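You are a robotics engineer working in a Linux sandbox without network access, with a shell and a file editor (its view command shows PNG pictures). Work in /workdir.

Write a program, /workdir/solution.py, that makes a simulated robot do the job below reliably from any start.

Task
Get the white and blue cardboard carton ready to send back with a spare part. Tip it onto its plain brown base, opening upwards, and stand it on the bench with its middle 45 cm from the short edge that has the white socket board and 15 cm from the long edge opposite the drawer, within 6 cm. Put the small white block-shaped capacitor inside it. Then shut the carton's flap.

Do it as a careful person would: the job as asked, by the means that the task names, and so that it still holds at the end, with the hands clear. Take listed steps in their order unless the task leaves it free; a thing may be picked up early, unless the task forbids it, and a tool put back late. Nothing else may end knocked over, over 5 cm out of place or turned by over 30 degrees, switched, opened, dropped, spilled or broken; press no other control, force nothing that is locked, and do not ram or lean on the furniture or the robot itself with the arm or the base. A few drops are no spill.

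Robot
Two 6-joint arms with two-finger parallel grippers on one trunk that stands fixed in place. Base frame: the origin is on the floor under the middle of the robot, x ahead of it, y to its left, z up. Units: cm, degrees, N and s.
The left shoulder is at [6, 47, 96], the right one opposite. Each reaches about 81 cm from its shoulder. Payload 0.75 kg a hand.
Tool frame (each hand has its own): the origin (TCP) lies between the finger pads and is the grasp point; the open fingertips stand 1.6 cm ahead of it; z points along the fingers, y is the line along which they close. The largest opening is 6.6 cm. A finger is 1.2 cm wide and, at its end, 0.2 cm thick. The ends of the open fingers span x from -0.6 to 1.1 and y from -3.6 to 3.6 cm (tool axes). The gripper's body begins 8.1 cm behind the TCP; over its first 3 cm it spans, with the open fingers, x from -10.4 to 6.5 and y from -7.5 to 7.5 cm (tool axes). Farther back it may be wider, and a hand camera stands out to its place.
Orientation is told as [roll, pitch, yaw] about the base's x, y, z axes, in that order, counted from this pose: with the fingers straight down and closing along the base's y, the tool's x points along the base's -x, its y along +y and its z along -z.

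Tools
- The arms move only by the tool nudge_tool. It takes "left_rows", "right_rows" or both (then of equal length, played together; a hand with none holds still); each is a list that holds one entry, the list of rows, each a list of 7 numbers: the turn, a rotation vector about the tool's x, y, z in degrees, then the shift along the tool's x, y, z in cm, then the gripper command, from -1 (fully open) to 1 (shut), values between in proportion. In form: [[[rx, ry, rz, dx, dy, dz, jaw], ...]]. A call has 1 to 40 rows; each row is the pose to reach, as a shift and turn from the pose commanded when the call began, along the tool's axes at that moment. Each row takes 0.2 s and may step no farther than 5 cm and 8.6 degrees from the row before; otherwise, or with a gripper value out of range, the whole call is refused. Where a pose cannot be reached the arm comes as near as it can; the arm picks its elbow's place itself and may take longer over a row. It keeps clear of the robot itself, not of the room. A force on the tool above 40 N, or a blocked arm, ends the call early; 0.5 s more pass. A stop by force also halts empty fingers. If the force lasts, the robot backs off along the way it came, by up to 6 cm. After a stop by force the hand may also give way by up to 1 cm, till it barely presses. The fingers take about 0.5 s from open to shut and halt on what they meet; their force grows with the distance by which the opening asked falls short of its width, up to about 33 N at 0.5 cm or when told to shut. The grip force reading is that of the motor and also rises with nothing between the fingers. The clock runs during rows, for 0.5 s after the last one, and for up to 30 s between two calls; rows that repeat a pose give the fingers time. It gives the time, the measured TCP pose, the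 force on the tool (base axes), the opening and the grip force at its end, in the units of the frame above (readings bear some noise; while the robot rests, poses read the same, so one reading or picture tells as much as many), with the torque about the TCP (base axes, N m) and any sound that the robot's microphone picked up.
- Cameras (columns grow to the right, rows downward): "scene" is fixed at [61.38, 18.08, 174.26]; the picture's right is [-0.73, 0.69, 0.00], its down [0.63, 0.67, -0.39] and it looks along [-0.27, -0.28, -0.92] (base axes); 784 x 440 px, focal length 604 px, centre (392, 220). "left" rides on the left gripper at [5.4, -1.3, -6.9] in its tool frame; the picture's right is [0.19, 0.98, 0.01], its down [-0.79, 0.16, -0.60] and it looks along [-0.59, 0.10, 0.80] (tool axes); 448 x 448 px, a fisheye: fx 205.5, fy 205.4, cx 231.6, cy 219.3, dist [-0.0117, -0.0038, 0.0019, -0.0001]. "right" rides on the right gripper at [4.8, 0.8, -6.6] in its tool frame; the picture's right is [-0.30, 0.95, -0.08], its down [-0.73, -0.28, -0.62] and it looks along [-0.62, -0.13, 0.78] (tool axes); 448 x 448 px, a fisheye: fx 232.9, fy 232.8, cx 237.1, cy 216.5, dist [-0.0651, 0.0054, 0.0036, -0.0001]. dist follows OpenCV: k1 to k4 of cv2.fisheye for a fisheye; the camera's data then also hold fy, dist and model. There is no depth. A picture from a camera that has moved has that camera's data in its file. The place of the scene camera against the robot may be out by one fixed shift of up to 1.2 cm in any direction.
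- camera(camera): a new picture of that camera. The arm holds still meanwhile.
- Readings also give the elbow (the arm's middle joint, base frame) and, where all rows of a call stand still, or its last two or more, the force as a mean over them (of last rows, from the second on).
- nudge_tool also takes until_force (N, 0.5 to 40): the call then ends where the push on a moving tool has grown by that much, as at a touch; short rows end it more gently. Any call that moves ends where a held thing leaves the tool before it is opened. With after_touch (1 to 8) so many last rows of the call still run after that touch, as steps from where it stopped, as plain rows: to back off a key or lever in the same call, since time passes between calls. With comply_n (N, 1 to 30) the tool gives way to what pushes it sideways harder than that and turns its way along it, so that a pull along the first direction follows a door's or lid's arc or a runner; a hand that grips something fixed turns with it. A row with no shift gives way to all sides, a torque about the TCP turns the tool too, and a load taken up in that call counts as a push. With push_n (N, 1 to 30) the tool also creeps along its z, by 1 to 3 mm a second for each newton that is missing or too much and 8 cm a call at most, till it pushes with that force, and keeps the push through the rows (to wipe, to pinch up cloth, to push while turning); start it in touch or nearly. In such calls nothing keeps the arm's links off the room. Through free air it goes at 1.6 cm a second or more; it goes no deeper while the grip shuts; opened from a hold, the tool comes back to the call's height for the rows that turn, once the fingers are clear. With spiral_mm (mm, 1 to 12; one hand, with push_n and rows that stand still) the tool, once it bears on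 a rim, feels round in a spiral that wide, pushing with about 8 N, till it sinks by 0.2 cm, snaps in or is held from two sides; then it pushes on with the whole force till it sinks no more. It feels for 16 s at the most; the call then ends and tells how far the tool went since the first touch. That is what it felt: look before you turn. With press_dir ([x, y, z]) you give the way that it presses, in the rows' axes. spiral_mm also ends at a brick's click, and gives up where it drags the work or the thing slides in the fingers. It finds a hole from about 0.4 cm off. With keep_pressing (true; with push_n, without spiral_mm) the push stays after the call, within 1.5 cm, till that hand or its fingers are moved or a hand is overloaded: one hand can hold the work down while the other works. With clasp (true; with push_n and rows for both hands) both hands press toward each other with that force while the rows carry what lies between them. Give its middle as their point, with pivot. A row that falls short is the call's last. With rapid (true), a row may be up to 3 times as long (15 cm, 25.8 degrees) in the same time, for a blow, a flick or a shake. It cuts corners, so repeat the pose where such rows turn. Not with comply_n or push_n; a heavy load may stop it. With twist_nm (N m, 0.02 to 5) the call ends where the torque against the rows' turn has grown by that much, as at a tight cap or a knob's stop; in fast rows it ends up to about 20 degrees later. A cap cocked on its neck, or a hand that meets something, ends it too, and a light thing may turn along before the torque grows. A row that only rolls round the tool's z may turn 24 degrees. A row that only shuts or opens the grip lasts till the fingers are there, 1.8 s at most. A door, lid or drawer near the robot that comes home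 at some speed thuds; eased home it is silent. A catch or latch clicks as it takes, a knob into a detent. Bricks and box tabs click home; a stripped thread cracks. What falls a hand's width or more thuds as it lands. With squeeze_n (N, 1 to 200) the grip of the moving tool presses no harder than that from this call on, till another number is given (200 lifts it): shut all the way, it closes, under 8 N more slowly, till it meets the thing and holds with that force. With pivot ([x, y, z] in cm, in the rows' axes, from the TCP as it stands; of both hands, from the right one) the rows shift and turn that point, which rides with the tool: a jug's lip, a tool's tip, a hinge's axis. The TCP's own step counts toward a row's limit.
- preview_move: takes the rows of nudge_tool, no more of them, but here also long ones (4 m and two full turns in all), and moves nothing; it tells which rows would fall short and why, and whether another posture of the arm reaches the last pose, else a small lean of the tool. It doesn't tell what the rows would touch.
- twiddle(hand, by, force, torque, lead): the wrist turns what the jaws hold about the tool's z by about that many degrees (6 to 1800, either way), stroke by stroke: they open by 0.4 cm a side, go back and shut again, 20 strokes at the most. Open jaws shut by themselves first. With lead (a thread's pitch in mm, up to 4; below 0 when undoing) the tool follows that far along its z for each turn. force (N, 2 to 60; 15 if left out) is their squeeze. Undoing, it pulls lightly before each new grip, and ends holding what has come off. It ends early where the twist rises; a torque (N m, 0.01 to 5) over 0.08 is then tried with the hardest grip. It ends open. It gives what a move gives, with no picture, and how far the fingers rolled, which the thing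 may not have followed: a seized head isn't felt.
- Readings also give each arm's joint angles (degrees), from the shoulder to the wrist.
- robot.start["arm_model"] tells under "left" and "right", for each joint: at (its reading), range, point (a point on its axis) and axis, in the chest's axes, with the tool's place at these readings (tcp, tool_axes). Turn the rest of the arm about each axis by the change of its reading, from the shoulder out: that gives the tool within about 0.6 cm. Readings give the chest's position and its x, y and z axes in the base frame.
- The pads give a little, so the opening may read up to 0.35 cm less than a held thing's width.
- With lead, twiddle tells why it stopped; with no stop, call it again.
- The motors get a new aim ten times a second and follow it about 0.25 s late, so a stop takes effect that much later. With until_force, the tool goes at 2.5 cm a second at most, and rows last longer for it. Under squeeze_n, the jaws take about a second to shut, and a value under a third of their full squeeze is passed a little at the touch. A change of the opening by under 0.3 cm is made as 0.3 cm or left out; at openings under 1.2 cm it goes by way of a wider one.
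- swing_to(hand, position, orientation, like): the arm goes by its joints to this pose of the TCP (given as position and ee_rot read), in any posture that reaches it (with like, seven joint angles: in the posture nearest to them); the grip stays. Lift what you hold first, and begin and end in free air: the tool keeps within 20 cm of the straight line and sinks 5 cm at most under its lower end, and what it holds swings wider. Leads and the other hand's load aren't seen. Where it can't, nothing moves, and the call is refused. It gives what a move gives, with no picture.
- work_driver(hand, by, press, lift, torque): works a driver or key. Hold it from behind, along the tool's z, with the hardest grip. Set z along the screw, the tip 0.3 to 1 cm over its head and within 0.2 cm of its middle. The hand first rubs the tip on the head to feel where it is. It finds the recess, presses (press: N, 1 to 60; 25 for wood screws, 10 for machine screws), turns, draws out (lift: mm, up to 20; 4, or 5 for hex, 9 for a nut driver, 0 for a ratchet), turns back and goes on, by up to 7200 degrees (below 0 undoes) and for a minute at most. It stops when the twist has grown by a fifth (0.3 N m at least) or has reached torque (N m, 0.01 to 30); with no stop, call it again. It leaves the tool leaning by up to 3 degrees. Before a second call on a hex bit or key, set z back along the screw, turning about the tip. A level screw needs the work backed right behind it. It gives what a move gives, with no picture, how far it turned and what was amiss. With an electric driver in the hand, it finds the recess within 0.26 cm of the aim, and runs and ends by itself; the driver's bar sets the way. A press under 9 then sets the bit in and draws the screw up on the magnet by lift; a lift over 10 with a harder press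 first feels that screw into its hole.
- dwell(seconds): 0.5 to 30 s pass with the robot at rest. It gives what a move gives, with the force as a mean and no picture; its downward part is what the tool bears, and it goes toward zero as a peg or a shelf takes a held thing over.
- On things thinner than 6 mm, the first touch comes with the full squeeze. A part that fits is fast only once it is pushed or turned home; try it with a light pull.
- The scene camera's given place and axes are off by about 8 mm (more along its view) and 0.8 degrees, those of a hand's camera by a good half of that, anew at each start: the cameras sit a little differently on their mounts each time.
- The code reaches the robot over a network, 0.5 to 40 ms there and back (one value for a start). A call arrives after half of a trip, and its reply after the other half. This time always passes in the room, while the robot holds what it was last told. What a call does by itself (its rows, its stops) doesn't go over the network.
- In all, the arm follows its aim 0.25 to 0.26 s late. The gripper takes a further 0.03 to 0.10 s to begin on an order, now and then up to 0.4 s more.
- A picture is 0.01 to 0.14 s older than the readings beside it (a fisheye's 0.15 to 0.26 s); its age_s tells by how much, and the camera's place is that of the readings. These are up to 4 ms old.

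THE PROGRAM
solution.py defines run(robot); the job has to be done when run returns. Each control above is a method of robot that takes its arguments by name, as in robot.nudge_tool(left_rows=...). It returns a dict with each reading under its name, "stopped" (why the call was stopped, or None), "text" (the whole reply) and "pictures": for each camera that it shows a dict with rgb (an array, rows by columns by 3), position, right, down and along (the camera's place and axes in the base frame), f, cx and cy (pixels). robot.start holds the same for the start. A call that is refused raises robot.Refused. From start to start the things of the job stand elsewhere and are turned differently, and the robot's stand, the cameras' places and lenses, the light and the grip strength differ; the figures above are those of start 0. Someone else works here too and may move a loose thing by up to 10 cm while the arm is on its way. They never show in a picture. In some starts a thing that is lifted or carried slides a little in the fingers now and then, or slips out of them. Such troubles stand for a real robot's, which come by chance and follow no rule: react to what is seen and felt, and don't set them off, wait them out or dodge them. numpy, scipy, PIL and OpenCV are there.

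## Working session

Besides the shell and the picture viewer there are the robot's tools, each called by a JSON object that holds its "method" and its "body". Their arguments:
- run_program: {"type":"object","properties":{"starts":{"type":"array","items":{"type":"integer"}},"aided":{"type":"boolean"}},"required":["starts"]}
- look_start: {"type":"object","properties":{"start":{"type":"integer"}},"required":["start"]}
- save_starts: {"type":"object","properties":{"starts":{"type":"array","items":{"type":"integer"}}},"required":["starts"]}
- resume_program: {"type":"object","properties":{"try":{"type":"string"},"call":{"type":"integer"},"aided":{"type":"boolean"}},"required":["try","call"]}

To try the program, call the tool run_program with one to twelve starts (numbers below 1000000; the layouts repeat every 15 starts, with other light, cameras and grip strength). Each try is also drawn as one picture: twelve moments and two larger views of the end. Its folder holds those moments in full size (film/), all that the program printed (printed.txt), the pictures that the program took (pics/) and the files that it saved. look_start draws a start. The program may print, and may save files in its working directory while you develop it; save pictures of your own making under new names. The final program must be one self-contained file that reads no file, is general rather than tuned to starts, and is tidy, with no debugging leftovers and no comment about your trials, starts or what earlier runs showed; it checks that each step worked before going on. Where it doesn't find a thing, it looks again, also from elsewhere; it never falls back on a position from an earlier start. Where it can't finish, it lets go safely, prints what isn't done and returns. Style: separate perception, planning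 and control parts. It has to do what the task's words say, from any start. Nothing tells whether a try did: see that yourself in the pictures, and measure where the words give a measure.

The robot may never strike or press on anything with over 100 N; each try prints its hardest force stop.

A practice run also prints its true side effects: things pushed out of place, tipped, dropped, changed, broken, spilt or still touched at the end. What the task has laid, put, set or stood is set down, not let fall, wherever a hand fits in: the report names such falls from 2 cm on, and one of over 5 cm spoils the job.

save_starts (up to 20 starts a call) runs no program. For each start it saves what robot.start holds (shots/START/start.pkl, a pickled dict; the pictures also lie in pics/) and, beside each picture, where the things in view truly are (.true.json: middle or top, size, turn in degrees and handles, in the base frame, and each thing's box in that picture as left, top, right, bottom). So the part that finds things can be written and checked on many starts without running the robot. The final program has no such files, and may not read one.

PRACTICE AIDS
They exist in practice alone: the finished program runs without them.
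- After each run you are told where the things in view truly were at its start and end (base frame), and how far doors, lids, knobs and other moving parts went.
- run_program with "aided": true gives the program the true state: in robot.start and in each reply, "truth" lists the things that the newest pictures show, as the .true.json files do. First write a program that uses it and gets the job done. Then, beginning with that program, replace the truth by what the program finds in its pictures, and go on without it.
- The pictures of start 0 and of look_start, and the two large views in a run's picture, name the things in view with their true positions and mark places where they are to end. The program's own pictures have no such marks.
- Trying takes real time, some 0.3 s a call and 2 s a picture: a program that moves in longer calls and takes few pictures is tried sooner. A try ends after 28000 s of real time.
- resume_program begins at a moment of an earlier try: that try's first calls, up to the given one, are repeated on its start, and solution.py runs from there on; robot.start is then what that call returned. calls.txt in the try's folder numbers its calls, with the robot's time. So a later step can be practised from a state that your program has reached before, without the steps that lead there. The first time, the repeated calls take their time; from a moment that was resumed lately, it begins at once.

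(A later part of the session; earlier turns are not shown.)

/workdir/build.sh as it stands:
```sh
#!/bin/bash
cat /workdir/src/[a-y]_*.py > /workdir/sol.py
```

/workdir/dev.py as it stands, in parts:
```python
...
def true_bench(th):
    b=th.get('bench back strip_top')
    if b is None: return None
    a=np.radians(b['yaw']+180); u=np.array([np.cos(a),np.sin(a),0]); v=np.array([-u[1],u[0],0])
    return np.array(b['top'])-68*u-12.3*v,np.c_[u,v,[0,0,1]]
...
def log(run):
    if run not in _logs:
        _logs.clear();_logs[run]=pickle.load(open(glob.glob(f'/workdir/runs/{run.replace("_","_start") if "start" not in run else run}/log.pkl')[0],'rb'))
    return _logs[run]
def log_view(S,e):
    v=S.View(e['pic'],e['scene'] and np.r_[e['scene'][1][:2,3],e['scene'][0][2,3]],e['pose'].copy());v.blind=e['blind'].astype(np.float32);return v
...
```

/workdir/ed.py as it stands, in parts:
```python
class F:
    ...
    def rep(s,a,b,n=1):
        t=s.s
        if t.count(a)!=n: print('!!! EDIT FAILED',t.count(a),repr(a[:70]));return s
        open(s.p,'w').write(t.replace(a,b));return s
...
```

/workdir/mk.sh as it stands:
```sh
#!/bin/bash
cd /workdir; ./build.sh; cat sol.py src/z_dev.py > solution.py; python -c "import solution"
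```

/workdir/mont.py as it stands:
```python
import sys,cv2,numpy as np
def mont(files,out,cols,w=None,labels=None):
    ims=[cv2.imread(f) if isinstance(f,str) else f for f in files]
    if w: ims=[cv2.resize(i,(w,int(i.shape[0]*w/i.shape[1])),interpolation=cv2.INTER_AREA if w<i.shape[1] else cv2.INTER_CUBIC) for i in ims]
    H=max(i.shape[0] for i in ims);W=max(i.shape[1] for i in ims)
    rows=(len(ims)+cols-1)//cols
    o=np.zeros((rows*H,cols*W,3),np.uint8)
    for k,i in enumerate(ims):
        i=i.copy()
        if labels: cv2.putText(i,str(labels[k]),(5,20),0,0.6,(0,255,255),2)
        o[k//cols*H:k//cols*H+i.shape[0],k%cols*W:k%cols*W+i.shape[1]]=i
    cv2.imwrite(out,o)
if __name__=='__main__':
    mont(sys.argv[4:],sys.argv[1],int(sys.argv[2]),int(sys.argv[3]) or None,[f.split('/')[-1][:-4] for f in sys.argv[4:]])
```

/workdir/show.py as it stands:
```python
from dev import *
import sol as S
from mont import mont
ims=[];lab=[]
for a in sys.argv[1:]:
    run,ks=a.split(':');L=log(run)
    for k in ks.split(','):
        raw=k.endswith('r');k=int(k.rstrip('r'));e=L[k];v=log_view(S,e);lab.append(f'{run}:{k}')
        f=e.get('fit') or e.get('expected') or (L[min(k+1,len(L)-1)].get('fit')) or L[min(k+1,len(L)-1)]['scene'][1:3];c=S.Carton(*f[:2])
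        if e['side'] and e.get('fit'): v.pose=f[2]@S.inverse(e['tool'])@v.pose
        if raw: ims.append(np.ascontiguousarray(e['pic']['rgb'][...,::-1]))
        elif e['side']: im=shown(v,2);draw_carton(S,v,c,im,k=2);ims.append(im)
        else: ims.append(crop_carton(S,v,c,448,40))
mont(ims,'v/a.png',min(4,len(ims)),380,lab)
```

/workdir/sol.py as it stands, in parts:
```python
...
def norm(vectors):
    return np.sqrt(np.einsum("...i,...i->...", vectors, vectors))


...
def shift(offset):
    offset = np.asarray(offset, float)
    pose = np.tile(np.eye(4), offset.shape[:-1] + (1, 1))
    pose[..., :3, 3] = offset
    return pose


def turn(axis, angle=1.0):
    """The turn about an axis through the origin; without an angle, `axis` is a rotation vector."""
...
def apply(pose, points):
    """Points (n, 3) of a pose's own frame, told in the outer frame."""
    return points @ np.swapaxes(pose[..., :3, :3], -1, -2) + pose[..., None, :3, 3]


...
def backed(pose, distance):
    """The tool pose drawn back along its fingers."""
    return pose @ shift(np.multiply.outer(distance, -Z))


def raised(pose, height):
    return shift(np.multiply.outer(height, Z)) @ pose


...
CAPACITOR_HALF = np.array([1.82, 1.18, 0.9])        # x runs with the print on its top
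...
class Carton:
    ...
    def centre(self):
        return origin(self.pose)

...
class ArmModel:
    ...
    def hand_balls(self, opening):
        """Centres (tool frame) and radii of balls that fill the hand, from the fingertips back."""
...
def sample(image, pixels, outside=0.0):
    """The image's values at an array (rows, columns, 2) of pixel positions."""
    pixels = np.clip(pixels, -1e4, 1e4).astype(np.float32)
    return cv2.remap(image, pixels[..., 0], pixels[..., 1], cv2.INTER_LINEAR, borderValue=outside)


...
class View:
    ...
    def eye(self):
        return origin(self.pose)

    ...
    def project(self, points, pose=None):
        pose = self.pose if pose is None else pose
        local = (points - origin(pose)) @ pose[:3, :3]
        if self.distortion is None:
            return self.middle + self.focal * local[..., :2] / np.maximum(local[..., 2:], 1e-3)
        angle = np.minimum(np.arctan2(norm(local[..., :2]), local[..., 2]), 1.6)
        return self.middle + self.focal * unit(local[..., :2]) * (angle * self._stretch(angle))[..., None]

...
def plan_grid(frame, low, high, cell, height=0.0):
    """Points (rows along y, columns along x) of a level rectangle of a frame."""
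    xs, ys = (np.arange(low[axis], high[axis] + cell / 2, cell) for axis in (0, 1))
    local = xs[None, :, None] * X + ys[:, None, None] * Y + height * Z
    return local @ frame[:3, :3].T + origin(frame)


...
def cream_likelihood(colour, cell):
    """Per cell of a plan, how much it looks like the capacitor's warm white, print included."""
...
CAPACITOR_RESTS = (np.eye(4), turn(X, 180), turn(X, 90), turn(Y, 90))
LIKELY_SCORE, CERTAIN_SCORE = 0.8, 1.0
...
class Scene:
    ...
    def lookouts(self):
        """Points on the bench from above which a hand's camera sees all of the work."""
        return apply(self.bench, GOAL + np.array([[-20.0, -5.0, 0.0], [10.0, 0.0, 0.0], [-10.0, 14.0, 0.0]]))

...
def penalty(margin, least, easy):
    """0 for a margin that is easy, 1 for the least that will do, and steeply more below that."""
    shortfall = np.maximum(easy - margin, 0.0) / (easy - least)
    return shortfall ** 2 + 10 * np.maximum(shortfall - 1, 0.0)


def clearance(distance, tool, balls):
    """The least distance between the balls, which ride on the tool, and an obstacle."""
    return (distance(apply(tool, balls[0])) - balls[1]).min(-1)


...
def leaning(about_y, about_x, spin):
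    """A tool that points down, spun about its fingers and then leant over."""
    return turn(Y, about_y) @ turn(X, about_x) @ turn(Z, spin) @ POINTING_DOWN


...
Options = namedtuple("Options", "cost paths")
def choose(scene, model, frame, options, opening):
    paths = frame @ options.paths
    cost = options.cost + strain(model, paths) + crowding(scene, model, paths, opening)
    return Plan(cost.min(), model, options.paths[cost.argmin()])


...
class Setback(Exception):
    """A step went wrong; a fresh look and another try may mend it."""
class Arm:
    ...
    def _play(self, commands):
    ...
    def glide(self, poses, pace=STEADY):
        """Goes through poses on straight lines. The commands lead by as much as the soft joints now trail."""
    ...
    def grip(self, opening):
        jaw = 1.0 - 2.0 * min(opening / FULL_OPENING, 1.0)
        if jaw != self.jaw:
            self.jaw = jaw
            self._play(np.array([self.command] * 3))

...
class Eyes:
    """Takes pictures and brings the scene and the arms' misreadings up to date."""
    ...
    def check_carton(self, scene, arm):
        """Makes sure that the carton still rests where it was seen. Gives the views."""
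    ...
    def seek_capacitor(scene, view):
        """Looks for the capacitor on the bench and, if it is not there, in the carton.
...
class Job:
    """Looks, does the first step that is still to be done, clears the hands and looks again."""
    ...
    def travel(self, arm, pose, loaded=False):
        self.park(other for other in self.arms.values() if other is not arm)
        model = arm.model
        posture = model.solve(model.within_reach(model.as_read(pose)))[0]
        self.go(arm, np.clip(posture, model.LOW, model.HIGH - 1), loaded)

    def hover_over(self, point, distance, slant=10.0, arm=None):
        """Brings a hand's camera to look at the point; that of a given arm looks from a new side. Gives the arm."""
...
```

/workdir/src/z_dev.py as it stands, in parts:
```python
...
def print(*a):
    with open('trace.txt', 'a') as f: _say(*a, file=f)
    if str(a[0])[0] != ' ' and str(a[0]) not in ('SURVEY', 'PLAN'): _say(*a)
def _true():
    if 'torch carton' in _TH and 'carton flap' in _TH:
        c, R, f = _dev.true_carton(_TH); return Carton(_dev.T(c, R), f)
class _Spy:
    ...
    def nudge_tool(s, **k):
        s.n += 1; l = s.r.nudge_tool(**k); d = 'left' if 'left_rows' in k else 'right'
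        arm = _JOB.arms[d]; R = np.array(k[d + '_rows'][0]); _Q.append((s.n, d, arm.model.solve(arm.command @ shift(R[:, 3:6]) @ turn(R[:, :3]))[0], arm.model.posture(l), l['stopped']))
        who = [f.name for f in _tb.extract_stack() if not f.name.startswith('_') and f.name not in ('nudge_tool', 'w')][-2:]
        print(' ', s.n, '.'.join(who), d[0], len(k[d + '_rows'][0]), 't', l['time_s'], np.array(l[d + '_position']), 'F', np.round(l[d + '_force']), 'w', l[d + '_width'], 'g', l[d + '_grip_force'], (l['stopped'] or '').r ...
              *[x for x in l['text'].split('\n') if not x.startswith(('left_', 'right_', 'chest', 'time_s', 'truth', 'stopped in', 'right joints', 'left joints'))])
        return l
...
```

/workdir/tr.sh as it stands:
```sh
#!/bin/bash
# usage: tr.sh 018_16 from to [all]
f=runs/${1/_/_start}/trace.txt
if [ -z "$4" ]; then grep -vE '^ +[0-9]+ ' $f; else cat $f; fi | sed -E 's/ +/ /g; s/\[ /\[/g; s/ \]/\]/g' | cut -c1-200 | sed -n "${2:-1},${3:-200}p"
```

```bash
cd /workdir && cat > t40.py <<'E'
from dev import *
import sol as S
from mont import mont
run=sys.argv[1];L=log(run);ims=[];lab=[]
for k in map(int,sys.argv[2].split(',')):
    e=L[k];v=log_view(S,e);c=e['th']['fan capacitor']
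    if k==int(sys.argv[2].split(',')[0]): print(c)
    p=np.array(c['centre'])+e['scene'][1][:3,3]-np.array(e['th']['torch carton']['centre'])
    g=S.plan_grid(S.shift(p+[0,0,.9]),(-5,-5),(5,5),.1)
    col=S.sample(v.colour,v.project(g));cr=S.cream_likelihood(col,.1)
    ims.append(np.vstack([np.clip(col[...,::-1]*180,0,255).astype(np.uint8),np.dstack([cr*255]*3).astype(np.uint8)]));lab.append(k)
mont(ims,'v/a.png',len(ims),200,lab)
E
grep -E "^  cap" runs/037_start1006/trace.txt | sed -E 's/ +/ /g' | cut -c1-110 | tail -n +5; python t40.py 037_1006 27,28,29,30,35,36,37
```

```text
 cap 26 1.91 True [32.3 1.5 78.6] [0. 0. 1.] err [ 1.2 0.3 -0.2] yaw -1 tilt 0
 cap 27 1.54 True [32.1 1.6 78.6] [0. 0. 1.] err [ 1.1 0.5 -0.2] yaw -1 tilt 0
 cap 28 1.11 False [38.7 11.2 79.5] [-1. 0. 0.] err [-1.3 -1. 0.7] yaw 172 tilt 180
 cap 29 0.87 False [39.6 12.7 78.6] [ 0. 0. -1.] err [-0.4 0.6 -0.2] yaw -176 tilt 180
 cap 30 0.95 False [39.8 11.7 79.5] [-1. 0. 0.] err [-0.2 -0.4 0.7] yaw -92 tilt 180
 cap 31 0.66 False [49.4 6.1 79.5] [-1. 0. 0.] err [ 9.4 -6.1 0.7] yaw -116 tilt 180
 cap 33 0.82 False [ 36.1 -41.9 79.5] [-1. 0. 0.] err [ -4. -54. 0.8] yaw 160 tilt 180
 cap 35 1.03 False [60.1 -9.8 79.5] [-1. 0. 0.] err [ 20.2 -21.9 0.7] yaw -116 tilt 180
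 cap 36 0.59 False [ 56.3 -14.8 79.5] [-1. 0. 0.] err [ 16.4 -27. 0.7] yaw -92 tilt 180
 cap 37 0.59 False [68.1 -9.5 79.5] [-1. 0. 0.] err [ 28.1 -21.7 0.7] yaw -116 tilt 180
 cap 38 0.66 False [49.4 6.1 79.5] [-1. 0. 0.] err [ 9.4 -6.1 0.7] yaw -116 tilt 180
 cap 40 0.76 False [ 36.5 -41. 79.5] [-1. 0. 0.] err [ -3.5 -53.1 0.8] yaw 160 tilt 180
 cap 42 1.05 False [ 60.7 -10.1 79.5] [-1. 0. 0.] err [ 20.8 -22.3 0.8] yaw -116 tilt 180
 cap 43 0.61 False [ 57.2 -14.5 79.5] [-1. 0. 0.] err [ 17.2 -26.7 0.8] yaw -152 tilt 180
 cap 44 0.61 False [ 56.4 -15.6 78.9] [0. 1. 0.] err [ 16.4 -27.8 0.1] yaw -176 tilt 180
 cap 45 0.66 False [49.4 6.1 79.5] [-1. 0. 0.] err [ 9.4 -6.1 0.7] yaw -116 tilt 180
 cap 47 0.79 False [ 36.5 -40.7 79.5] [-1. 0. 0.] err [ -3.5 -52.9 0.8] yaw 160 tilt 180
 cap 49 0.86 False [39.2 10.9 78.9] [0. 1. 0.] err [-0.8 -1.2 0.1] yaw -176 tilt 180
 cap 51 0.76 False [ 59. -21.1 79.5] [-1. 0. 0.] err [ 19.1 -33.4 0.8] yaw -128 tilt 180
 cap 53 0.65 False [47. 24.2 79.5] [-1. 0. 0.] err [ 7. 12.1 0.8] yaw -152 tilt 180
 cap 54 1.10 False [38.7 11.2 79.5] [-1. 0. 0.] err [-1.3 -1. 0.7] yaw 172 tilt 180
 cap 55 0.95 False [39.1 13.7 78.6] [ 0. 0. -1.] err [-0.9 1.5 -0.2] yaw 172 tilt 180
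 cap 56 0.99 False [39.1 11.7 79.5] [-1. 0. 0.] err [-0.9 -0.4 0.7] yaw -92 tilt 180
 cap 57 0.65 False [49.4 6.1 79.5] [-1. 0. 0.] err [ 9.4 -6.1 0.7] yaw -116 tilt 180
 cap 59 0.78 False [ 36.6 -41.4 79.5] [-1. 0. 0.] err [ -3.4 -53.6 0.8] yaw 160 tilt 180
 cap 61 1.04 False [ 61.9 -10.6 78.6] [ 0. 0. -1.] err [ 21.9 -22.7 -0.2] yaw -44 tilt 180
 cap 62 0.61 False [ 69.9 -12.7 79.5] [-1. 0. 0.] err [ 29.9 -24.9 0.8] yaw -44 tilt 180
 cap 63 0.63 False [ 56. -15.4 79.5] [-1. 0. 0.] err [ 16. -27.5 0.8] yaw -56 tilt 180
 cap 64 0.66 False [49.4 6.1 79.5] [-1. 0. 0.] err [ 9.4 -6.1 0.8] yaw -116 tilt 180
 cap 66 0.68 False [ 36.5 -41. 78.9] [0. 1. 0.] err [ -3.5 -53.1 0.2] yaw 148 tilt 180
 cap 68 0.99 False [ 62.1 -10.7 78.6] [ 0. 0. -1.] err [ 22.1 -22.9 -0.2] yaw -44 tilt 180
 cap 70 0.75 False [ 58.9 -21.1 79.5] [-1. 0. 0.] err [ 18.9 -33.4 0.8] yaw -128 tilt 180
 cap 72 0.66 False [46.9 24.4 79.5] [-1. 0. 0.] err [ 6.9 12.2 0.8] yaw -152 tilt 180
 cap 73 1.10 False [38.7 11.2 79.5] [-1. 0. 0.] err [-1.3 -1. 0.8] yaw 172 tilt 180
 cap 74 0.97 False [39.1 13.6 78.6] [ 0. 0. -1.] err [-0.9 1.4 -0.2] yaw 172 tilt 180
 cap 75 0.99 False [38.8 11.6 79.5] [-1. 0. 0.] err [-1.2 -0.6 0.8] yaw -92 tilt 180
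 cap 76 0.65 False [49.4 6.1 79.5] [-1. 0. 0.] err [ 9.4 -6.1 0.7] yaw -116 tilt 180
{'name': 'fan capacitor', 'centre': [31.4, 2.6, 77.5], 'size': [5.3, 2.4, 1.8], 'yaw': -47.0, 'tilt': 0, 'foot_top_z': [76.6, 78.4]}
```

View /workdir/v/a.png

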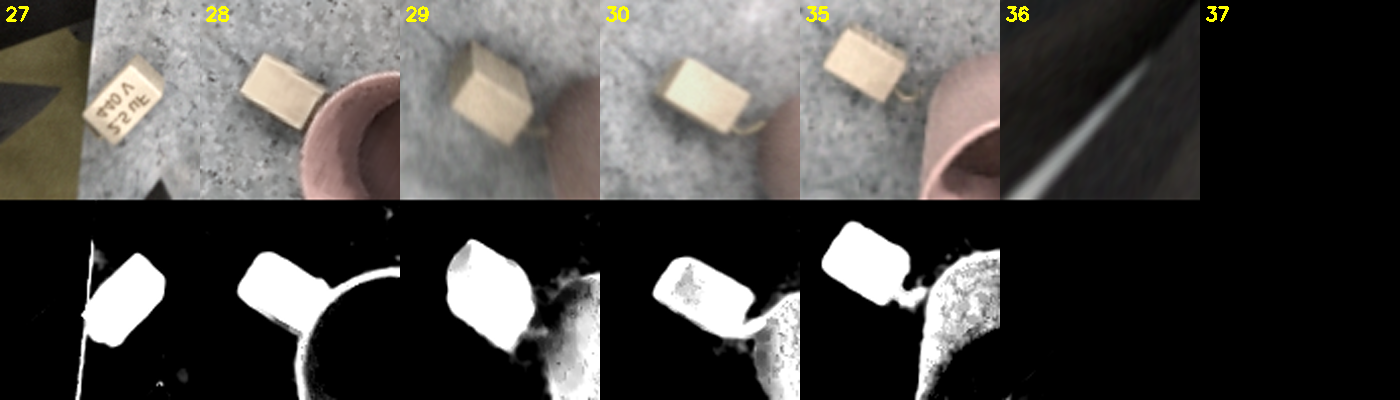

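```bash
cd /workdir && cat ed.py; du -sh runs; df -h . | tail -1; ls runs/*/log.pkl | wc -l; python - <<'E'
from ed import F
f=F('f')
f.rep('''    TOUCH_STEP = 0.3
''','''    TOUCH_STEP = 0.3
    FULL_SQUEEZE, GENTLE_SQUEEZE = 200.0, 9.0
''')
f.rep('''    def _play(self, commands):''','''    def _play(self, commands, **settings):''')
f.rep('''nudge_tool(**{self.side + "_rows": [rows.tolist()]})''','''nudge_tool(**{self.side + "_rows": [rows.tolist()]}, **settings)''')
f.rep('''    def grip(self, opening):''','''    def grip(self, opening, squeeze=FULL_SQUEEZE):''')
f.rep('''self._play(np.array([self.command] * 3))''','''self._play(np.array([self.command] * 3), squeeze_n=squeeze)''')
F('g').rep('''        arm.grip(0.0)
        load,''','''        arm.grip(0.0, arm.GENTLE_SQUEEZE)
        load,''')
E
cat > src/z_extra.tumble <<'E'
_USE_TRUTH = True; _TUMBLES = [3]
def _true_cap(scene):
    c = _TH['fan capacitor']; h = c['foot_top_z'][1] - c['foot_top_z'][0]
    rest = CAPACITOR_RESTS[0 if c['tilt'] < 30 else 1 if c['tilt'] > 150 else 2 if h < 3 else 3]
    p = np.array(c['centre']) + scene.carton.centre - _true().centre
    p[2] = scene.height + np.abs(rest[2, :3]) @ CAPACITOR_HALF
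    return shift(p) @ turn(Z, c['yaw']) @ rest
_take = Job.take_capacitor
def _tumble(s):
    arm, load = _take(s)
    if not _TUMBLES[0]: return arm, load
    _TUMBLES[0] -= 1; sc = s.scene
    rng = np.random.default_rng(int(abs(sc.carton.centre[0]) * 1e4) + _TUMBLES[0])
    spots = apply(sc.bench, rng.uniform([22, 9, 5.5], [34, 16, 6.5], (400, 3)))
    poses = shift(spots) @ turn(Z, rng.uniform(0, 360, 400)) @ leaning(0.0, rng.choice([-1, 1], 400) * rng.uniform(58, 70, 400), 0.0)
    cost = penalty(clearance(sc.distance, poses, arm.model.hand_balls(5.0)), 1.0, 2.0)
    plan = choose(sc, arm.model, np.eye(4), Options(cost, poses[:, None]), 5.0)
    print('  tumble cost', plan.cost)
    s.travel(arm, plan.path[0], loaded=True); s.put_back = None
    arm.grip(5.5); arm.glide([raised(backed(arm.pose, 3.0), 3.0)])
    _, view = s.eyes.check_carton(sc, s.hover_over(sc.lookouts[0], 28.0)); s.eyes.seek_capacitor(sc, view); sc.capacitor = None
    raise Setback('dev tumble')
Job.take_capacitor = _tumble
if _USE_TRUTH:
    _seek = Eyes.seek_capacitor
    def _seek2(scene, view):
        _seek(scene, view)
        if _TUMBLES[0] < 3 and not scene.filled: scene.capacitor = _true_cap(scene)
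    Eyes.seek_capacitor = staticmethod(_seek2)
    _chk = Eyes.check_capacitor
    def check_capacitor(s, scene, arm):
        global CAPACITOR_RESTS, CERTAIN_SCORE
        keep = CAPACITOR_RESTS
        if _TUMBLES[0] < 3: CAPACITOR_RESTS = [max(keep, key=lambda r: r[2, :3] @ scene.capacitor[2, :3])]; CERTAIN_SCORE = 0.45
        try: return _chk(s, scene, arm)
        finally: CAPACITOR_RESTS = keep; CERTAIN_SCORE = 1.0
    Eyes.check_capacitor = check_capacitor
E
cp src/z_extra.tumble src/z_extra.txt; ./mk.sh
```

```text
class F:
    def __init__(s,n):
        import glob
        s.p=glob.glob(f'/workdir/src/{n}_*.py')[0]
    s=property(lambda s:open(s.p).read())
    def rep(s,a,b,n=1):
        t=s.s
        if t.count(a)!=n: print('!!! EDIT FAILED',t.count(a),repr(a[:70]));return s
        open(s.p,'w').write(t.replace(a,b));return s
    def between(s,a,b,new):
        t=s.s
        try: i=t.index(a);j=t.index(b,i+1) if b else len(t)
        except ValueError: print('!!! EDIT FAILED',repr(a[:70]));return s
        open(s.p,'w').write(t[:i]+new+t[j:]);return s
10G	runs
/dev/vda        252G   12G   70G  15% /
130
```

{"method": "run_program", "body": {"starts": [310,311,312,313,314,315,1000,1006], "aided": true}}

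```text
start 310: the program ran to its end; ended at 409 s after 237 calls; force stops 0; side effects: none; picture: runs/038_start310/film.png
truly, at the start (base frame, cm): torch carton middle [35.7, 71.1, 79.3], turned 140.0 degrees; bench back strip top [71.2, 38.0, 75.9], turned 140.0 degrees; fan capacitor middle [37.8, 53.9, 76.8], turned -70.0 degrees; torch carton top [35.7, 71.1, 76.0], turned 140.0 degrees; carton flap middle [38.2, 69.0, 88.0], turned to 72.5 degrees (shut 0.0, open 150.0)
truly, at the end (base frame, cm): torch carton middle [54.1, 52.0, 79.3], turned 81.0 degrees; bench back strip top [71.2, 38.0, 75.9], turned 140.0 degrees; torch carton top [54.1, 52.0, 76.0], turned 81.0 degrees; carton flap middle [54.1, 52.4, 82.8], turned to -0.0 degrees (shut 0.0, open 150.0)
truly, parts that move: carton flap turns from 0 (shut) to 150 (open) degrees: 72.5 at the start, -0 to 121.1 on the way, -0 at the end; iron mains switch turns from -12 (shut) to 12 (open) degrees: -12 at the start, -12 to -12 on the way, -12 at the end
Setback: dev tumble.
Setback: dev tumble.
Setback: dev tumble.
The carton stands packed and shut at its place.
real 416

start 311: the program ran to its end; ended at 460 s after 237 calls; force stops 0; side effects: none; picture: runs/038_start311/film.png
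truly, at the start (base frame, cm): torch carton middle [54.4, -1.6, 82.8], turned -13.0 degrees; bench back strip top [82.0, -29.9, 76.6], turned 138.0 degrees; fan capacitor middle [48.5, -5.9, 77.4], turned -103.0 degrees; torch carton top [51.9, 0.5, 83.3], turned -13.0 degrees; carton flap middle [60.4, -7.0, 77.4], turned to 80.1 degrees (shut 0.0, open 150.0); plastic cup middle [43.1, 7.9, 81.1], turned 145.0 degrees
truly, at the end (base frame, cm): torch carton middle [63.9, -15.9, 80.0], turned 137.0 degrees; bench back strip top [82.0, -29.9, 76.6], turned 138.0 degrees; fan capacitor middle [65.6, -15.8, 77.9], turned -123.0 degrees; torch carton top [63.9, -15.9, 76.7], turned 137.0 degrees; carton flap middle [63.6, -15.6, 83.4], turned to -0.0 degrees (shut 0.0, open 150.0)
truly, parts that move: carton flap turns from 0 (shut) to 150 (open) degrees: 80.1 at the start, -0 to 114.4 on the way, -0 at the end; iron mains switch turns from -12 (shut) to 12 (open) degrees: -12 at the start, -12 to -12 on the way, -12 at the end
Setback: dev tumble.
Setback: dev tumble.
Setback: dev tumble.
The carton stands packed and shut at its place.
real 438

start 312: the program ran to its end; ended at 479 s after 242 calls; force stops 0; side effects: none; picture: runs/038_start312/film.png
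truly, at the start (base frame, cm): torch carton middle [50.0, -1.9, 82.7], turned 3.0 degrees; bench back strip top [50.4, -43.1, 76.8], turned 96.0 degrees; fan capacitor middle [40.1, -4.7, 77.7], turned -58.0 degrees; torch carton top [50.1, 1.4, 82.7], turned 3.0 degrees; carton flap middle [49.3, -10.8, 78.6], turned to 81.5 degrees (shut 0.0, open 150.0); plastic cup middle [51.9, 13.3, 81.3], turned 45.0 degrees
truly, at the end (base frame, cm): torch carton middle [48.6, -22.3, 80.2], turned 36.0 degrees; bench back strip top [50.4, -43.1, 76.8], turned 96.0 degrees; fan capacitor middle [49.0, -22.0, 77.8], turned -144.0 degrees; torch carton top [48.6, -22.3, 76.9], turned 36.0 degrees; carton flap middle [49.0, -22.1, 83.6], turned to -0.0 degrees (shut 0.0, open 150.0)
truly, parts that move: carton flap turns from 0 (shut) to 150 (open) degrees: 81.5 at the start, -0 to 119.9 on the way, -0 at the end; iron mains switch turns from -12 (shut) to 12 (open) degrees: -12 at the start, -12 to -12 on the way, -12 at the end
Setback: dev tumble.
Setback: dev tumble.
Setback: the capacitor is not where it was seen.
Setback: dev tumble.
The carton stands packed and shut at its place.
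real 455

start 313: the program ran to its end; ended at 529 s after 295 calls; force stops 0; side effects: none; picture: runs/038_start313/film.png
truly, at the start (base frame, cm): torch carton middle [38.0, -38.6, 80.1], turned 86.0 degrees; bench back strip top [39.3, -79.0, 75.1], turned 96.0 degrees; fan capacitor middle [25.6, -46.0, 76.0], turned -101.0 degrees; torch carton top [38.2, -35.4, 80.1], turned 86.0 degrees; carton flap middle [37.4, -47.4, 76.6], turned to 75.6 degrees (shut 0.0, open 150.0); plastic cup middle [38.7, -24.7, 79.6], turned 61.0 degrees
truly, at the end (base frame, cm): torch carton middle [37.5, -57.1, 78.5], turned 35.0 degrees; bench back strip top [39.3, -79.0, 75.1], turned 96.0 degrees; carton flap middle [37.9, -56.8, 82.0], turned to -0.0 degrees (shut 0.0, open 150.0)
truly, parts that move: carton flap turns from 0 (shut) to 150 (open) degrees: 75.6 at the start, -0 to 125.5 on the way, -0 at the end; iron mains switch turns from -12 (shut) to 12 (open) degrees: -12 at the start, -12 to -12 on the way, -12 at the end; top left small parts cabinet drawer slides from 0 (shut) to 125 (open) mm: 0 at the start, 0 to 0 on the way, 0 at the end
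Setback: the carton is not where it was seen.
Setback: dev tumble.
Setback: dev tumble.
Setback: dev tumble.
The carton stands packed and shut at its place.
real 524

start 314: the program ran to its end; ended at 454 s after 241 calls; force stops 0; side effects: none; picture: runs/038_start314/film.png
truly, at the start (base frame, cm): torch carton middle [53.2, -7.8, 81.8], turned 120.0 degrees; bench back strip top [76.8, -39.5, 76.8], turned 130.0 degrees; fan capacitor middle [35.9, -6.4, 77.7], turned -74.0 degrees; torch carton top [51.5, -5.0, 81.8], turned 120.0 degrees; carton flap middle [57.7, -15.6, 76.9], turned to 90.1 degrees (shut 0.0, open 150.0)
truly, at the end (base frame, cm): torch carton middle [63.5, -20.3, 80.2], turned 130.0 degrees; bench back strip top [76.8, -39.5, 76.8], turned 130.0 degrees; fan capacitor middle [65.2, -21.5, 77.8], turned -55.0 degrees; torch carton top [63.5, -20.3, 76.9], turned 130.0 degrees; carton flap middle [63.3, -20.0, 83.6], turned to -0.0 degrees (shut 0.0, open 150.0)
truly, parts that move: carton flap turns from 0 (shut) to 150 (open) degrees: 90.1 at the start, -0 to 115.5 on the way, -0 at the end; iron mains switch turns from -12 (shut) to 12 (open) degrees: -12 at the start, -12 to -12 on the way, -12 at the end
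Setback: dev tumble.
Setback: dev tumble.
Setback: dev tumble.
The carton stands packed and shut at its place.
real 449

start 315: the program ran to its end; ended at 834 s after 331 calls; force stops 0; side effects: capacitor box on the floor; picture: runs/038_start315/film.png
truly, at the start (base frame, cm): torch carton middle [45.8, 5.2, 78.4], turned 141.0 degrees; bench back strip top [81.7, -27.6, 75.0], turned 141.0 degrees; fan capacitor middle [48.7, -10.8, 75.9], turned 112.0 degrees; torch carton top [45.8, 5.2, 75.2], turned 141.0 degrees; carton flap middle [49.7, 2.0, 87.4], turned to 90.7 degrees (shut 0.0, open 150.0); plastic cup middle [36.9, 12.2, 79.5], turned 176.0 degrees
truly, at the end (base frame, cm): torch carton middle [64.3, -14.4, 78.4], turned 141.0 degrees; bench back strip top [81.7, -27.6, 75.0], turned 141.0 degrees; torch carton top [64.3, -14.4, 75.2], turned 141.0 degrees; carton flap middle [70.1, -19.0, 86.9], turned to 116.5 degrees (shut 0.0, open 150.0)
truly, parts that move: carton flap turns from 0 (shut) to 150 (open) degrees: 90.7 at the start, 90.7 to 116.5 on the way, 116.5 at the end; iron mains switch turns from -12 (shut) to 12 (open) degrees: -12 at the start, -12 to -12 on the way, -12 at the end
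Setback: dev tumble.
Setback: dev tumble.
Setback: the capacitor is not where it was seen.
Setback: the capacitor is not where it was seen.
Setback: the capacitor is not where it was seen.
Setback: the capacitor is not where it was seen.
Setback: the capacitor is not where it was seen.
Setback: the capacitor is not where it was seen.
Setback: the capacitor is not where it was seen.
Setback: the capacitor is not where it was seen.
Setback: the capacitor is not where it was seen.
Setback: the capacitor is not where it was seen.
Setback: the capacitor is not where it was seen.
Setback: the capacitor is not where it was seen.
Setback: the capacitor is not where it was seen.
Setback: the capacitor is not where it was seen.
Setback: the capacitor is not where it was seen.
Not done: the capacitor is not in the carton; the flap is not shut.
real 703

start 1000: the program ran to its end; ended at 406 s after 232 calls; force stops 0; side effects: none; picture: runs/038_start1000/film.png
truly, at the start (base frame, cm): torch carton middle [35.7, 71.1, 79.3], turned 140.0 degrees; bench back strip top [71.2, 38.0, 75.9], turned 140.0 degrees; fan capacitor middle [37.8, 53.9, 76.8], turned -70.0 degrees; torch carton top [35.7, 71.1, 76.0], turned 140.0 degrees; carton flap middle [38.9, 68.5, 88.2], turned to 81.7 degrees (shut 0.0, open 150.0)
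truly, at the end (base frame, cm): torch carton middle [53.8, 52.4, 79.3], turned 79.0 degrees; bench back strip top [71.2, 38.0, 75.9], turned 140.0 degrees; carton flap middle [53.9, 52.8, 82.8], turned to -0.0 degrees (shut 0.0, open 150.0)
truly, parts that move: carton flap turns from 0 (shut) to 150 (open) degrees: 81.7 at the start, -0 to 120.3 on the way, -0 at the end; iron mains switch turns from -12 (shut) to 12 (open) degrees: -12 at the start, -12 to -12 on the way, -12 at the end
Setback: dev tumble.
Setback: dev tumble.
Setback: stopped in row 5 (left hand): the held thing left the tool; the commanded pose is now the measured one.
The carton stands packed and shut at its place.
real 409

start 1006: the program ran to its end; ended at 882 s after 478 calls; force stops 0; side effects: none; picture: runs/038_start1006/film.png
truly, at the start (base frame, cm): torch carton middle [46.1, 0.5, 81.6], turned 77.0 degrees; bench back strip top [45.6, -37.6, 76.6], turned 95.0 degrees; fan capacitor middle [31.4, 2.6, 77.5], turned -47.0 degrees; torch carton top [46.8, 3.7, 81.6], turned 78.0 degrees; carton flap middle [44.2, -8.3, 76.9], turned to 87.8 degrees (shut 0.0, open 150.0); plastic cup middle [46.6, 16.6, 81.1], turned 131.0 degrees
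truly, at the end (base frame, cm): torch carton middle [44.2, -17.1, 80.0], turned 95.0 degrees; bench back strip top [45.6, -37.6, 76.6], turned 95.0 degrees; fan capacitor middle [44.0, -17.9, 77.6], turned -84.0 degrees; torch carton top [44.2, -17.1, 76.7], turned 95.0 degrees; carton flap middle [44.2, -16.7, 83.5], turned to -0.0 degrees (shut 0.0, open 150.0)
truly, parts that move: carton flap turns from 0 (shut) to 150 (open) degrees: 87.8 at the start, -0 to 150 on the way, -0 at the end; iron mains switch turns from -12 (shut) to 12 (open) degrees: -12 at the start, -12 to -12 on the way, -12 at the end
Setback: dev tumble.
Setback: dev tumble.
Setback: dev tumble.
Setback: the arm fell short of its aim.
Setback: the arm fell short of its aim.
Setback: the capacitor is not in the hand.
Setback: the capacitor is not in the hand.
Setback: the capacitor is not in the hand.
Setback: the capacitor is not in the hand.
Setback: the carton is not where it was seen.
The carton stands packed and shut at its place.
real 821
```

```bash
cd /workdir && cat > t41.py <<'E'
from dev import *
import sol as S
np.set_printoptions(precision=1,suppress=True)
for run in sys.argv[1:]:
    L=log(run);last=None;o=[]
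    for k,e in enumerate(L):
        c=e['th'].get('fan capacitor');tb=true_bench(e['th'])
        if not c or tb is None: continue
        loc=(np.array(c['centre'])-tb[0])@tb[1]
        if (last is None or np.linalg.norm(loc-last)>1) and c['foot_top_z'][0]-tb[0][2]<.6:
            o.append(f"{k}:{loc[:2]} t{c['tilt']} h{c['foot_top_z'][1]-c['foot_top_z'][0]:.1f}");last=loc
    print(run,' | '.join(o))
E
python t41.py 038_{310,311,312,313,314,315,1000,1006} 037_1006 037_1000 034_276 035_300; ./tr.sh 038_1006 1 400 | grep -vE "refit|drop|pale" | sed -n 62,135p | cut -c1-150
```

```text
038_310 0:[32.2  3. ] t0 h1.8 | 28:[35.  10.2] t90 h5.3 | 33:[28.  17.8] t180 h1.8 | 38:[29.  10.7] t90 h2.4 | 47:[46.1 11.4] t90 h2.4
038_311 0:[27.   7.7] t0 h1.8 | 28:[23.4 14.4] t0 h1.8 | 33:[19.8 11.9] t0 h1.8 | 38:[26.1 15.8] t0 h1.8 | 47:[46.3 11.7] t90 h2.4
038_312 0:[28.7  6.1] t0 h1.8 | 12:[30.4  6.3] t0 h1.8 | 28:[34.3 13.5] t0 h1.8 | 33:[31.2 11.3] t0 h1.8 | 37:[33.7  4.3] t0 h1.8 | 42:[29.2 16.8] t0 h1.8 | 51:[46.9 13.3] t0 h1.8
038_313 0:[33.7  2.1] t0 h1.8 | 45:[23.6 16.4] t0 h1.8 | 50:[21.5 17.5] t0 h1.8 | 55:[20.6  6.1] t180 h1.8 | 64:[46.1 12.9] t180 h1.8
038_314 0:[16.4  2.2] t0 h1.8 | 30:[23.7 17.2] t0 h1.8 | 35:[18.4 13.5] t180 h1.8 | 40:[26.2 19.1] t180 h1.8 | 49:[46.8 15. ] t180 h1.8
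038_315 0:[31.8  4.6] t0 h1.8 | 28:[25.5 10.9] t90 h2.4 | 33:[-16.6 -87. ] t90 h2.4
038_1000 0:[32.2  3. ] t0 h1.8 | 28:[22.  10.3] t0 h1.8 | 33:[28.7 13.3] t90 h2.4 | 38:[25.7 23.2] t0 h1.8 | 45:[46.2 13.3] t0 h1.8
038_1006 0:[26.7  1.7] t0 h1.8 | 28:[35.2 12. ] t0 h1.8 | 33:[31.5 13.6] t0 h1.8 | 38:[35.3 14.7] t0 h1.8 | 43:[35.2 17.1] t0 h1.8 | 49:[37.2 17.5] t0 h1.8 | 63:[38.7 17.8] t0 h1.8 | 70:[35.2 16.9] t0 h1.8 | 92:[48.2 12.8] t0 h1.8
037_1006 0:[26.7  1.7] t0 h1.8 | 28:[16.5 11.5] t180 h1.8
037_1000 0:[32.2  3. ] t0 h1.8 | 35:[47.  13.1] t0 h1.8
034_276 0:[29.3  6.7] t0 h1.9 | 27:[36.5  5.2] t0 h1.8 | 39:[46.4 15.8] t0 h1.8
035_300 0:[31.8  4.6] t0 h1.8 | 28:[32.8  9.3] t0 h1.8 | 35:[47.4 11.2] t0 h1.8
PLAN take the capacitor right 6.6 z [-0.3 0. -0.9]
PLAN reach into the carton right 0.1 z [-0.2 0.3 -0.9]
Setback: the carton is not where it was seen.
SURVEY 70 [50.1 -14.6 81.3] tilt 0.4 flap 150.3 | true low 76.5 tilt 0.1 flap 150.0 err [-0. 0.3 0.7][-0.4 -1.4 1.3] bench 77.7 miss 5.1 cup [13. 18.6
PLAN carry the carton right 0.9 z [0.3 -0.2 -0.9]
SURVEY 85 [44.3 -18.5 81.3] tilt 0.4 flap 148.0 | true low 76.5 tilt 0.1 flap 148.1 err [-0.3 0.3 0.4][-0.3 -1.5 1.3] bench 77.7 miss 2.1 cup [13. 18.
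PLAN take the capacitor right 0.7 z [-0.3 0.1 -0.9]
PLAN take the capacitor right 1.4 z [-0.3 0.2 -0.9]
PLAN take the capacitor right 0.9 z [-0.3 0.2 -0.9]
PLAN reach into the carton right 0.1 z [0. 0.1 -1.]
SURVEY 94 [44.3 -18.5 81.3] tilt 0.4 flap 148.2 | true low 76.5 tilt 0.1 flap 148.2 err [-0.3 0.3 0.4][-0.3 -1.5 1.3] bench 77.7 miss 2.1 cup [13. 18.
PLAN shut the flap right 0.8 z [0.3 0. -0.9]
PLAN take a look right 0.0 z [0.7 -0.3 -0.7]
SURVEY 103 [43.9 -18.6 81.2] tilt 0.0 flap 1.5 | true low 76.5 tilt 0.1 flap -0.0 err [-0.1 0. -0.][-0.3 -1.5 1.2] bench 77.7 miss 2.3 cup [13. 18.6] 
The carton stands packed and shut at its place.
real 821
```

```bash
cd /workdir && ./tr.sh 038_1006 1 900 a | grep -n "SURVEY" | cut -c1-30 | tr '\n' ';'; n=$(./tr.sh 038_1006 1 900 a | grep -n "SURVEY 39" | cut -d: -f1); ./tr.sh 038_1006 $n $((n+75)) a | grep -vE "ease_off|drop" | cut -c1-150; python show.py 038_1006:39,40r,41r,44r,45r,47r,48r,51r
```

```text
11:SURVEY 3 [45.5 -0.9 82.8] t;41:SURVEY 18 [45.5 -16.9 81.3];61:SURVEY 25 [45.5 -16.9 81.3];101:SURVEY 30 [45.5 -17.3 81.3;142:SURVEY 35 [45.8 -17.8 81.3;182:SURVEY 40 [45.8 -17.8 81.3;199:SURVEY 43 [45.9 -18.6 81.3;224:SURVEY 46 [45.8 -18.8 81.3;254:SURVEY 49 [45.8 -18.9 81.3;287:SURVEY 52 [45.8 -18.9 81.3;334:SURVEY 60 [45.6 -19.2 81.3;370:SURVEY 63 [45.5 -20.1 81.3;410:SURVEY 70 [50.1 -14.6 81.3;442:SURVEY 85 [44.3 -18.5 81.3;499:SURVEY 94 [44.3 -18.5 81.3;529:SURVEY 103 [43.9 -18.6 81.;sed: -e expression #1, char 4: unexpected ','
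```

View /workdir/v/a.png

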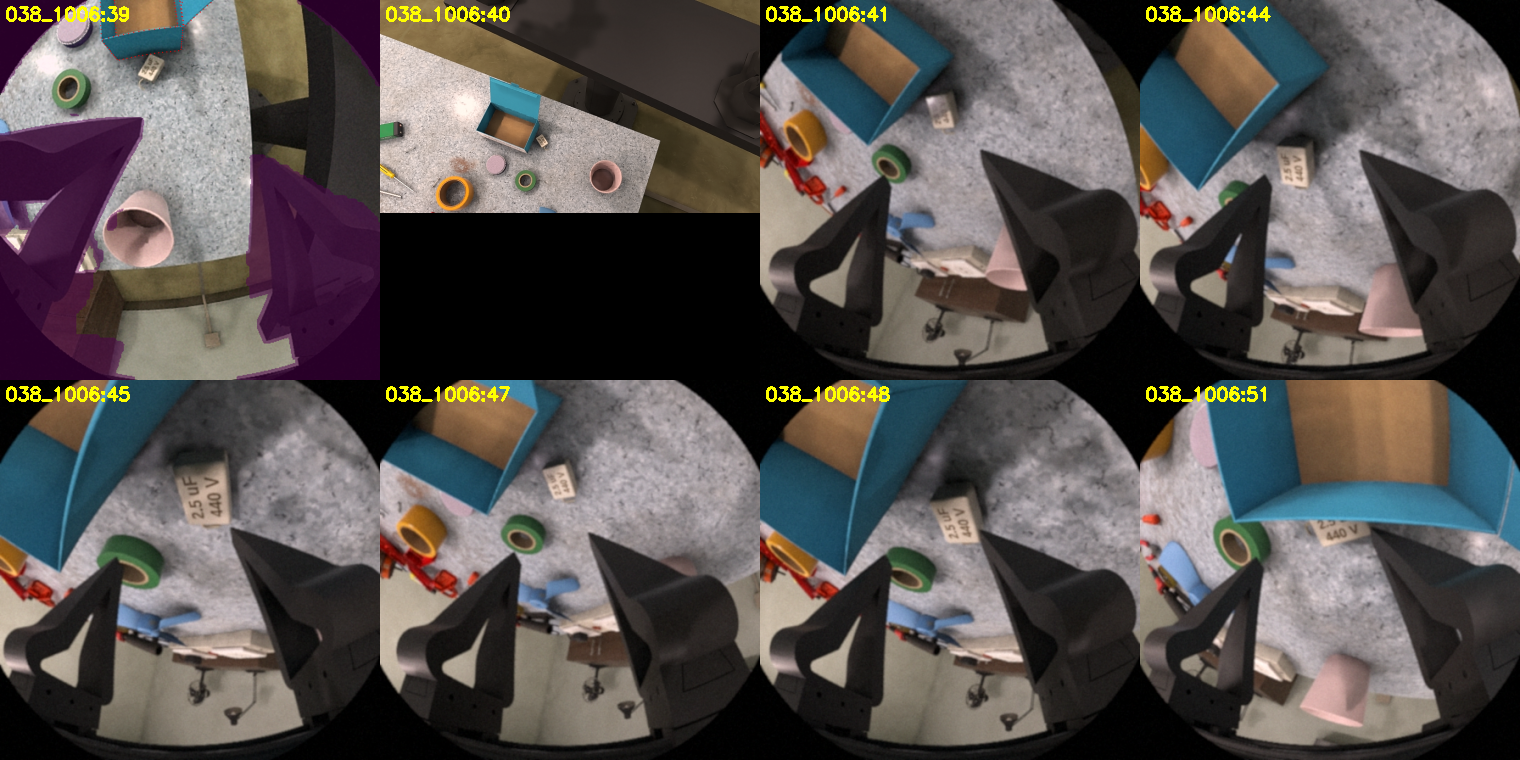

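```bash
cd /workdir && ./tr.sh 038_1006 182 290 a | grep -vE "ease_off|drop|touch" | cut -c1-140
```

```text
SURVEY 40 [45.8 -17.8 81.3] tilt 0.5 flap 117.7 | true low 76.5 tilt 0.3 flap 117.1 err [-0.2 0. 0.5][-0.3 -1.5 1.3] bench 77.7 miss 1.0 cup
PLAN take the capacitor right 3.2 z [-0. 0.4 -0.9]
 169 go.swing r 29 t 346.9 [41.6 -3.3 89.3] F [-14. -23. 0.] w 5.47 g 0.0 
 170 take_capacitor.grip r 3 t 348.0 [41.6 -3.3 89.3] F [-13. -23. -1.] w 5.47 g 0.1 
PLAN take the capacitor right 5.9 z [0. -0.2 -1.]
 172 take_capacitor.grip r 3 t 350.3 [41.7 -3.4 89.3] F [-13. -22. -1.] w 4.15 g 0.0 
 173 take_capacitor.glide r 8 t 352.4 [46.6 -5. 80.6] F [-17. -21. 4.] w 4.15 g 0.1 
PLAN take the capacitor right 3.0 z [0.1 -0.2 -1.]
 175 take_capacitor.grip r 3 t 354.7 [46.7 -4.9 80.7] F [-4. -3. 8.] w 5.35 g 0.1 
 176 take_capacitor.glide r 6 t 356.4 [48.3 -1.4 80.6] F [-16. -19. 15.] w 5.33 g 0.0 
 177 settle.glide r 4 t 357.7 [48.5 -1.1 80.6] F [14. 16. 26.] w 5.28 g 0.1 
Setback: the arm fell short of its aim.
 178 go.swing r 31 t 364.6 [20. -46. 118.7] F [8. 2. 11.] w 5.35 g 0.1 
SURVEY 43 [45.9 -18.6 81.3] tilt 0.5 flap 117.9 | true low 76.5 tilt 0.1 flap 117.7 err [-0.3 0.5 0.4][-0.4 -1.5 1.3] bench 77.7 miss 1.8 cu
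PLAN take the capacitor right 3.0 z [-0.1 0.3 -1.]
 180 go.swing r 26 t 375.3 [43.7 -4.7 82.8] F [-16. -22. 3.] w 5.35 g 0.0 
PLAN take the capacitor right 5.4 z [-0.3 -0.2 -0.9]
 182 take_capacitor.grip r 3 t 377.6 [43.8 -4.6 82.8] F [-10. -13. 3.] w 6.55 g 0.1 
 183 take_capacitor.glide r 6 t 379.3 [49.6 -3.9 81.3] F [5. 6. 6.] w 6.55 g 0.1 
PLAN take the capacitor right 2.1 z [0.2 -0.2 -1.]
 185 take_capacitor.grip r 3 t 381.5 [49.6 -3.9 81.2] F [1. 2. 5.] w 5.35 g 0.1 
 186 take_capacitor.glide r 4 t 382.9 [48.4 -3.6 80.9] F [-19. -23. 1.] w 5.35 g 0.1 
 187 settle.glide r 3 t 384.0 [48.6 -3.5 81.5] F [-20. -23. 2.] w 5.35 g 0.1 
Setback: the arm fell short of its aim.
 196 go.glide r 8 t 395.1 [46.6 -2.2 81.5] F [-2. -4. -9.] w 5.35 g 0.0 
 197 go.swing r 32 t 402.1 [18.8 -47.3 118.8] F [8. 2. 12.] w 5.35 g 0.0 
SURVEY 46 [45.8 -18.8 81.3] tilt 0.6 flap 119.1 | true low 76.5 tilt 0.0 flap 118.0 err [-0.4 0.5 0.5][-0.4 -1.4 1.3] bench 77.7 miss 2.0 cu
PLAN take the capacitor right 2.8 z [-0.2 0.3 -0.9]
 199 go.swing r 30 t 413.3 [44.7 -4.3 89.6] F [3. 4. 6.] w 5.35 g 0.1 
 200 take_capacitor.grip r 3 t 414.6 [44.7 -4.3 89.5] F [-1. -4. 4.] w 4.15 g 0.1 
PLAN take the capacitor right 3.3 z [-0.2 0.4 -0.9]
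 202 take_capacitor.grip r 3 t 416.9 [44.7 -4.3 89.4] F [-3. -6. 3.] w 5.35 g 0.0 
 203 take_capacitor.glide r 7 t 418.8 [47.3 -5. 82.4] F [-15. -20. 3.] w 5.35 g 0.0 
PLAN take the capacitor right 2.2 z [-0.2 0.3 -0.9]
 205 take_capacitor.glide r 3 t 420.8 [48.4 -4. 82.2] F [-18. -22. 2.] w 5.35 g 0.1 
 217 take_capacitor.grip r 3 t 436.4 [48.8 -3.6 80.] F [8. 10. -7.] w 0.0 g 0.1 
 218 take_capacitor.glide r 5 t 438.0 [48.6 -4. 82.7] F [16. 19. -7.] w 0.0 g 0.0 
Setback: the capacitor is not in the hand.
 219 give_up_capacitor.grip r 3 t 439.3 [48.5 -4.2 82.7] F [6. 6. -8.] w 1.99 g 0.1 
 220 go.glide r 3 t 440.4 [48.3 -3.5 83.8] F [-13. -19. -2.] w 1.99 g 0.0 
 221 go.swing r 29 t 446.9 [18.8 -47.4 118.4] F [7. 2. 12.] w 1.99 g 0.0 
SURVEY 49 [45.8 -18.9 81.3] tilt 0.5 flap 119.1 | true low 76.5 tilt 0.0 flap 118.0 err [-0.3 0.5 0.4][-0.4 -1.5 1.3] bench 77.7 miss 2.0 cu
PLAN take the capacitor right 4.6 z [-0.2 0.4 -0.9]
 223 go.swing r 19 t 455.4 [39.5 -20.3 107.3] F [-11. -14. -8.] w 1.99 g 0.0 
 224 go.swing r 10 t 457.9 [44.3 -4.5 89.7] F [-16. -25. -2.] w 1.99 g 0.0 
 225 take_capacitor.grip r 3 t 459.4 [44.4 -4.4 89.7] F [-10. -14. 1.] w 6.55 g 0.0 
PLAN take the capacitor right 4.1 z [-0.3 0.2 -0.9]
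 227 take_capacitor.glide r 7 t 462.3 [47.8 -5.8 82.5] F [4. 5. 6.] w 6.55 g 0.2 
PLAN take the capacitor right 3.4 z [-0.2 -0.3 -0.9]
 229 take_capacitor.grip r 3 t 464.5 [47.7 -5.9 82.4] F [4. 6. 6.] w 5.35 g 0.1 
 230 take_capacitor.glide r 5 t 466.0 [48.8 -5.3 81.6] F [-18. -20. 3.] w 5.35 g 0.1 
 231 settle.glide r 3 t 467.1 [49.1 -4.9 81.7] F [10. 12. -3.] w 5.35 g 0.1 
 243 take_capacitor.grip r 3 t 482.2 [49.6 -4.7 81.1] F [12. 15. -5.] w 0.0 g 0.4 
 244 take_capacitor.glide r 3 t 483.3 [48.9 -5.6 81.3] F [-1. -3. -10.] w 0.0 g 1.2 
Setback: the capacitor is not in the hand.
 245 give_up_capacitor.grip r 3 t 484.6 [48.9 -5.5 81.6] F [10. 12. -6.] w 1.99 g 0.0 
 246 go.glide r 5 t 486.1 [49. -4.1 84.5] F [-18. -25. 0.] w 1.99 g 0.0 
 247 go.swing r 22 t 491.3 [29.7 -44.3 118.5] F [12. 3. 11.] w 1.99 g 0.1 
 248 go.swing r 6 t 493.0 [18.8 -47.4 118.5] F [7. 1. 11.] w 1.99 g 0.1 
SURVEY 52 [45.8 -18.9 81.3] tilt 0.5 flap 119.1 | true low 76.5 tilt 0.0 flap 118.1 err [-0.3 0.4 0.9][-0.4 -1.4 1.3] bench 77.7 miss 2.1 cu
```

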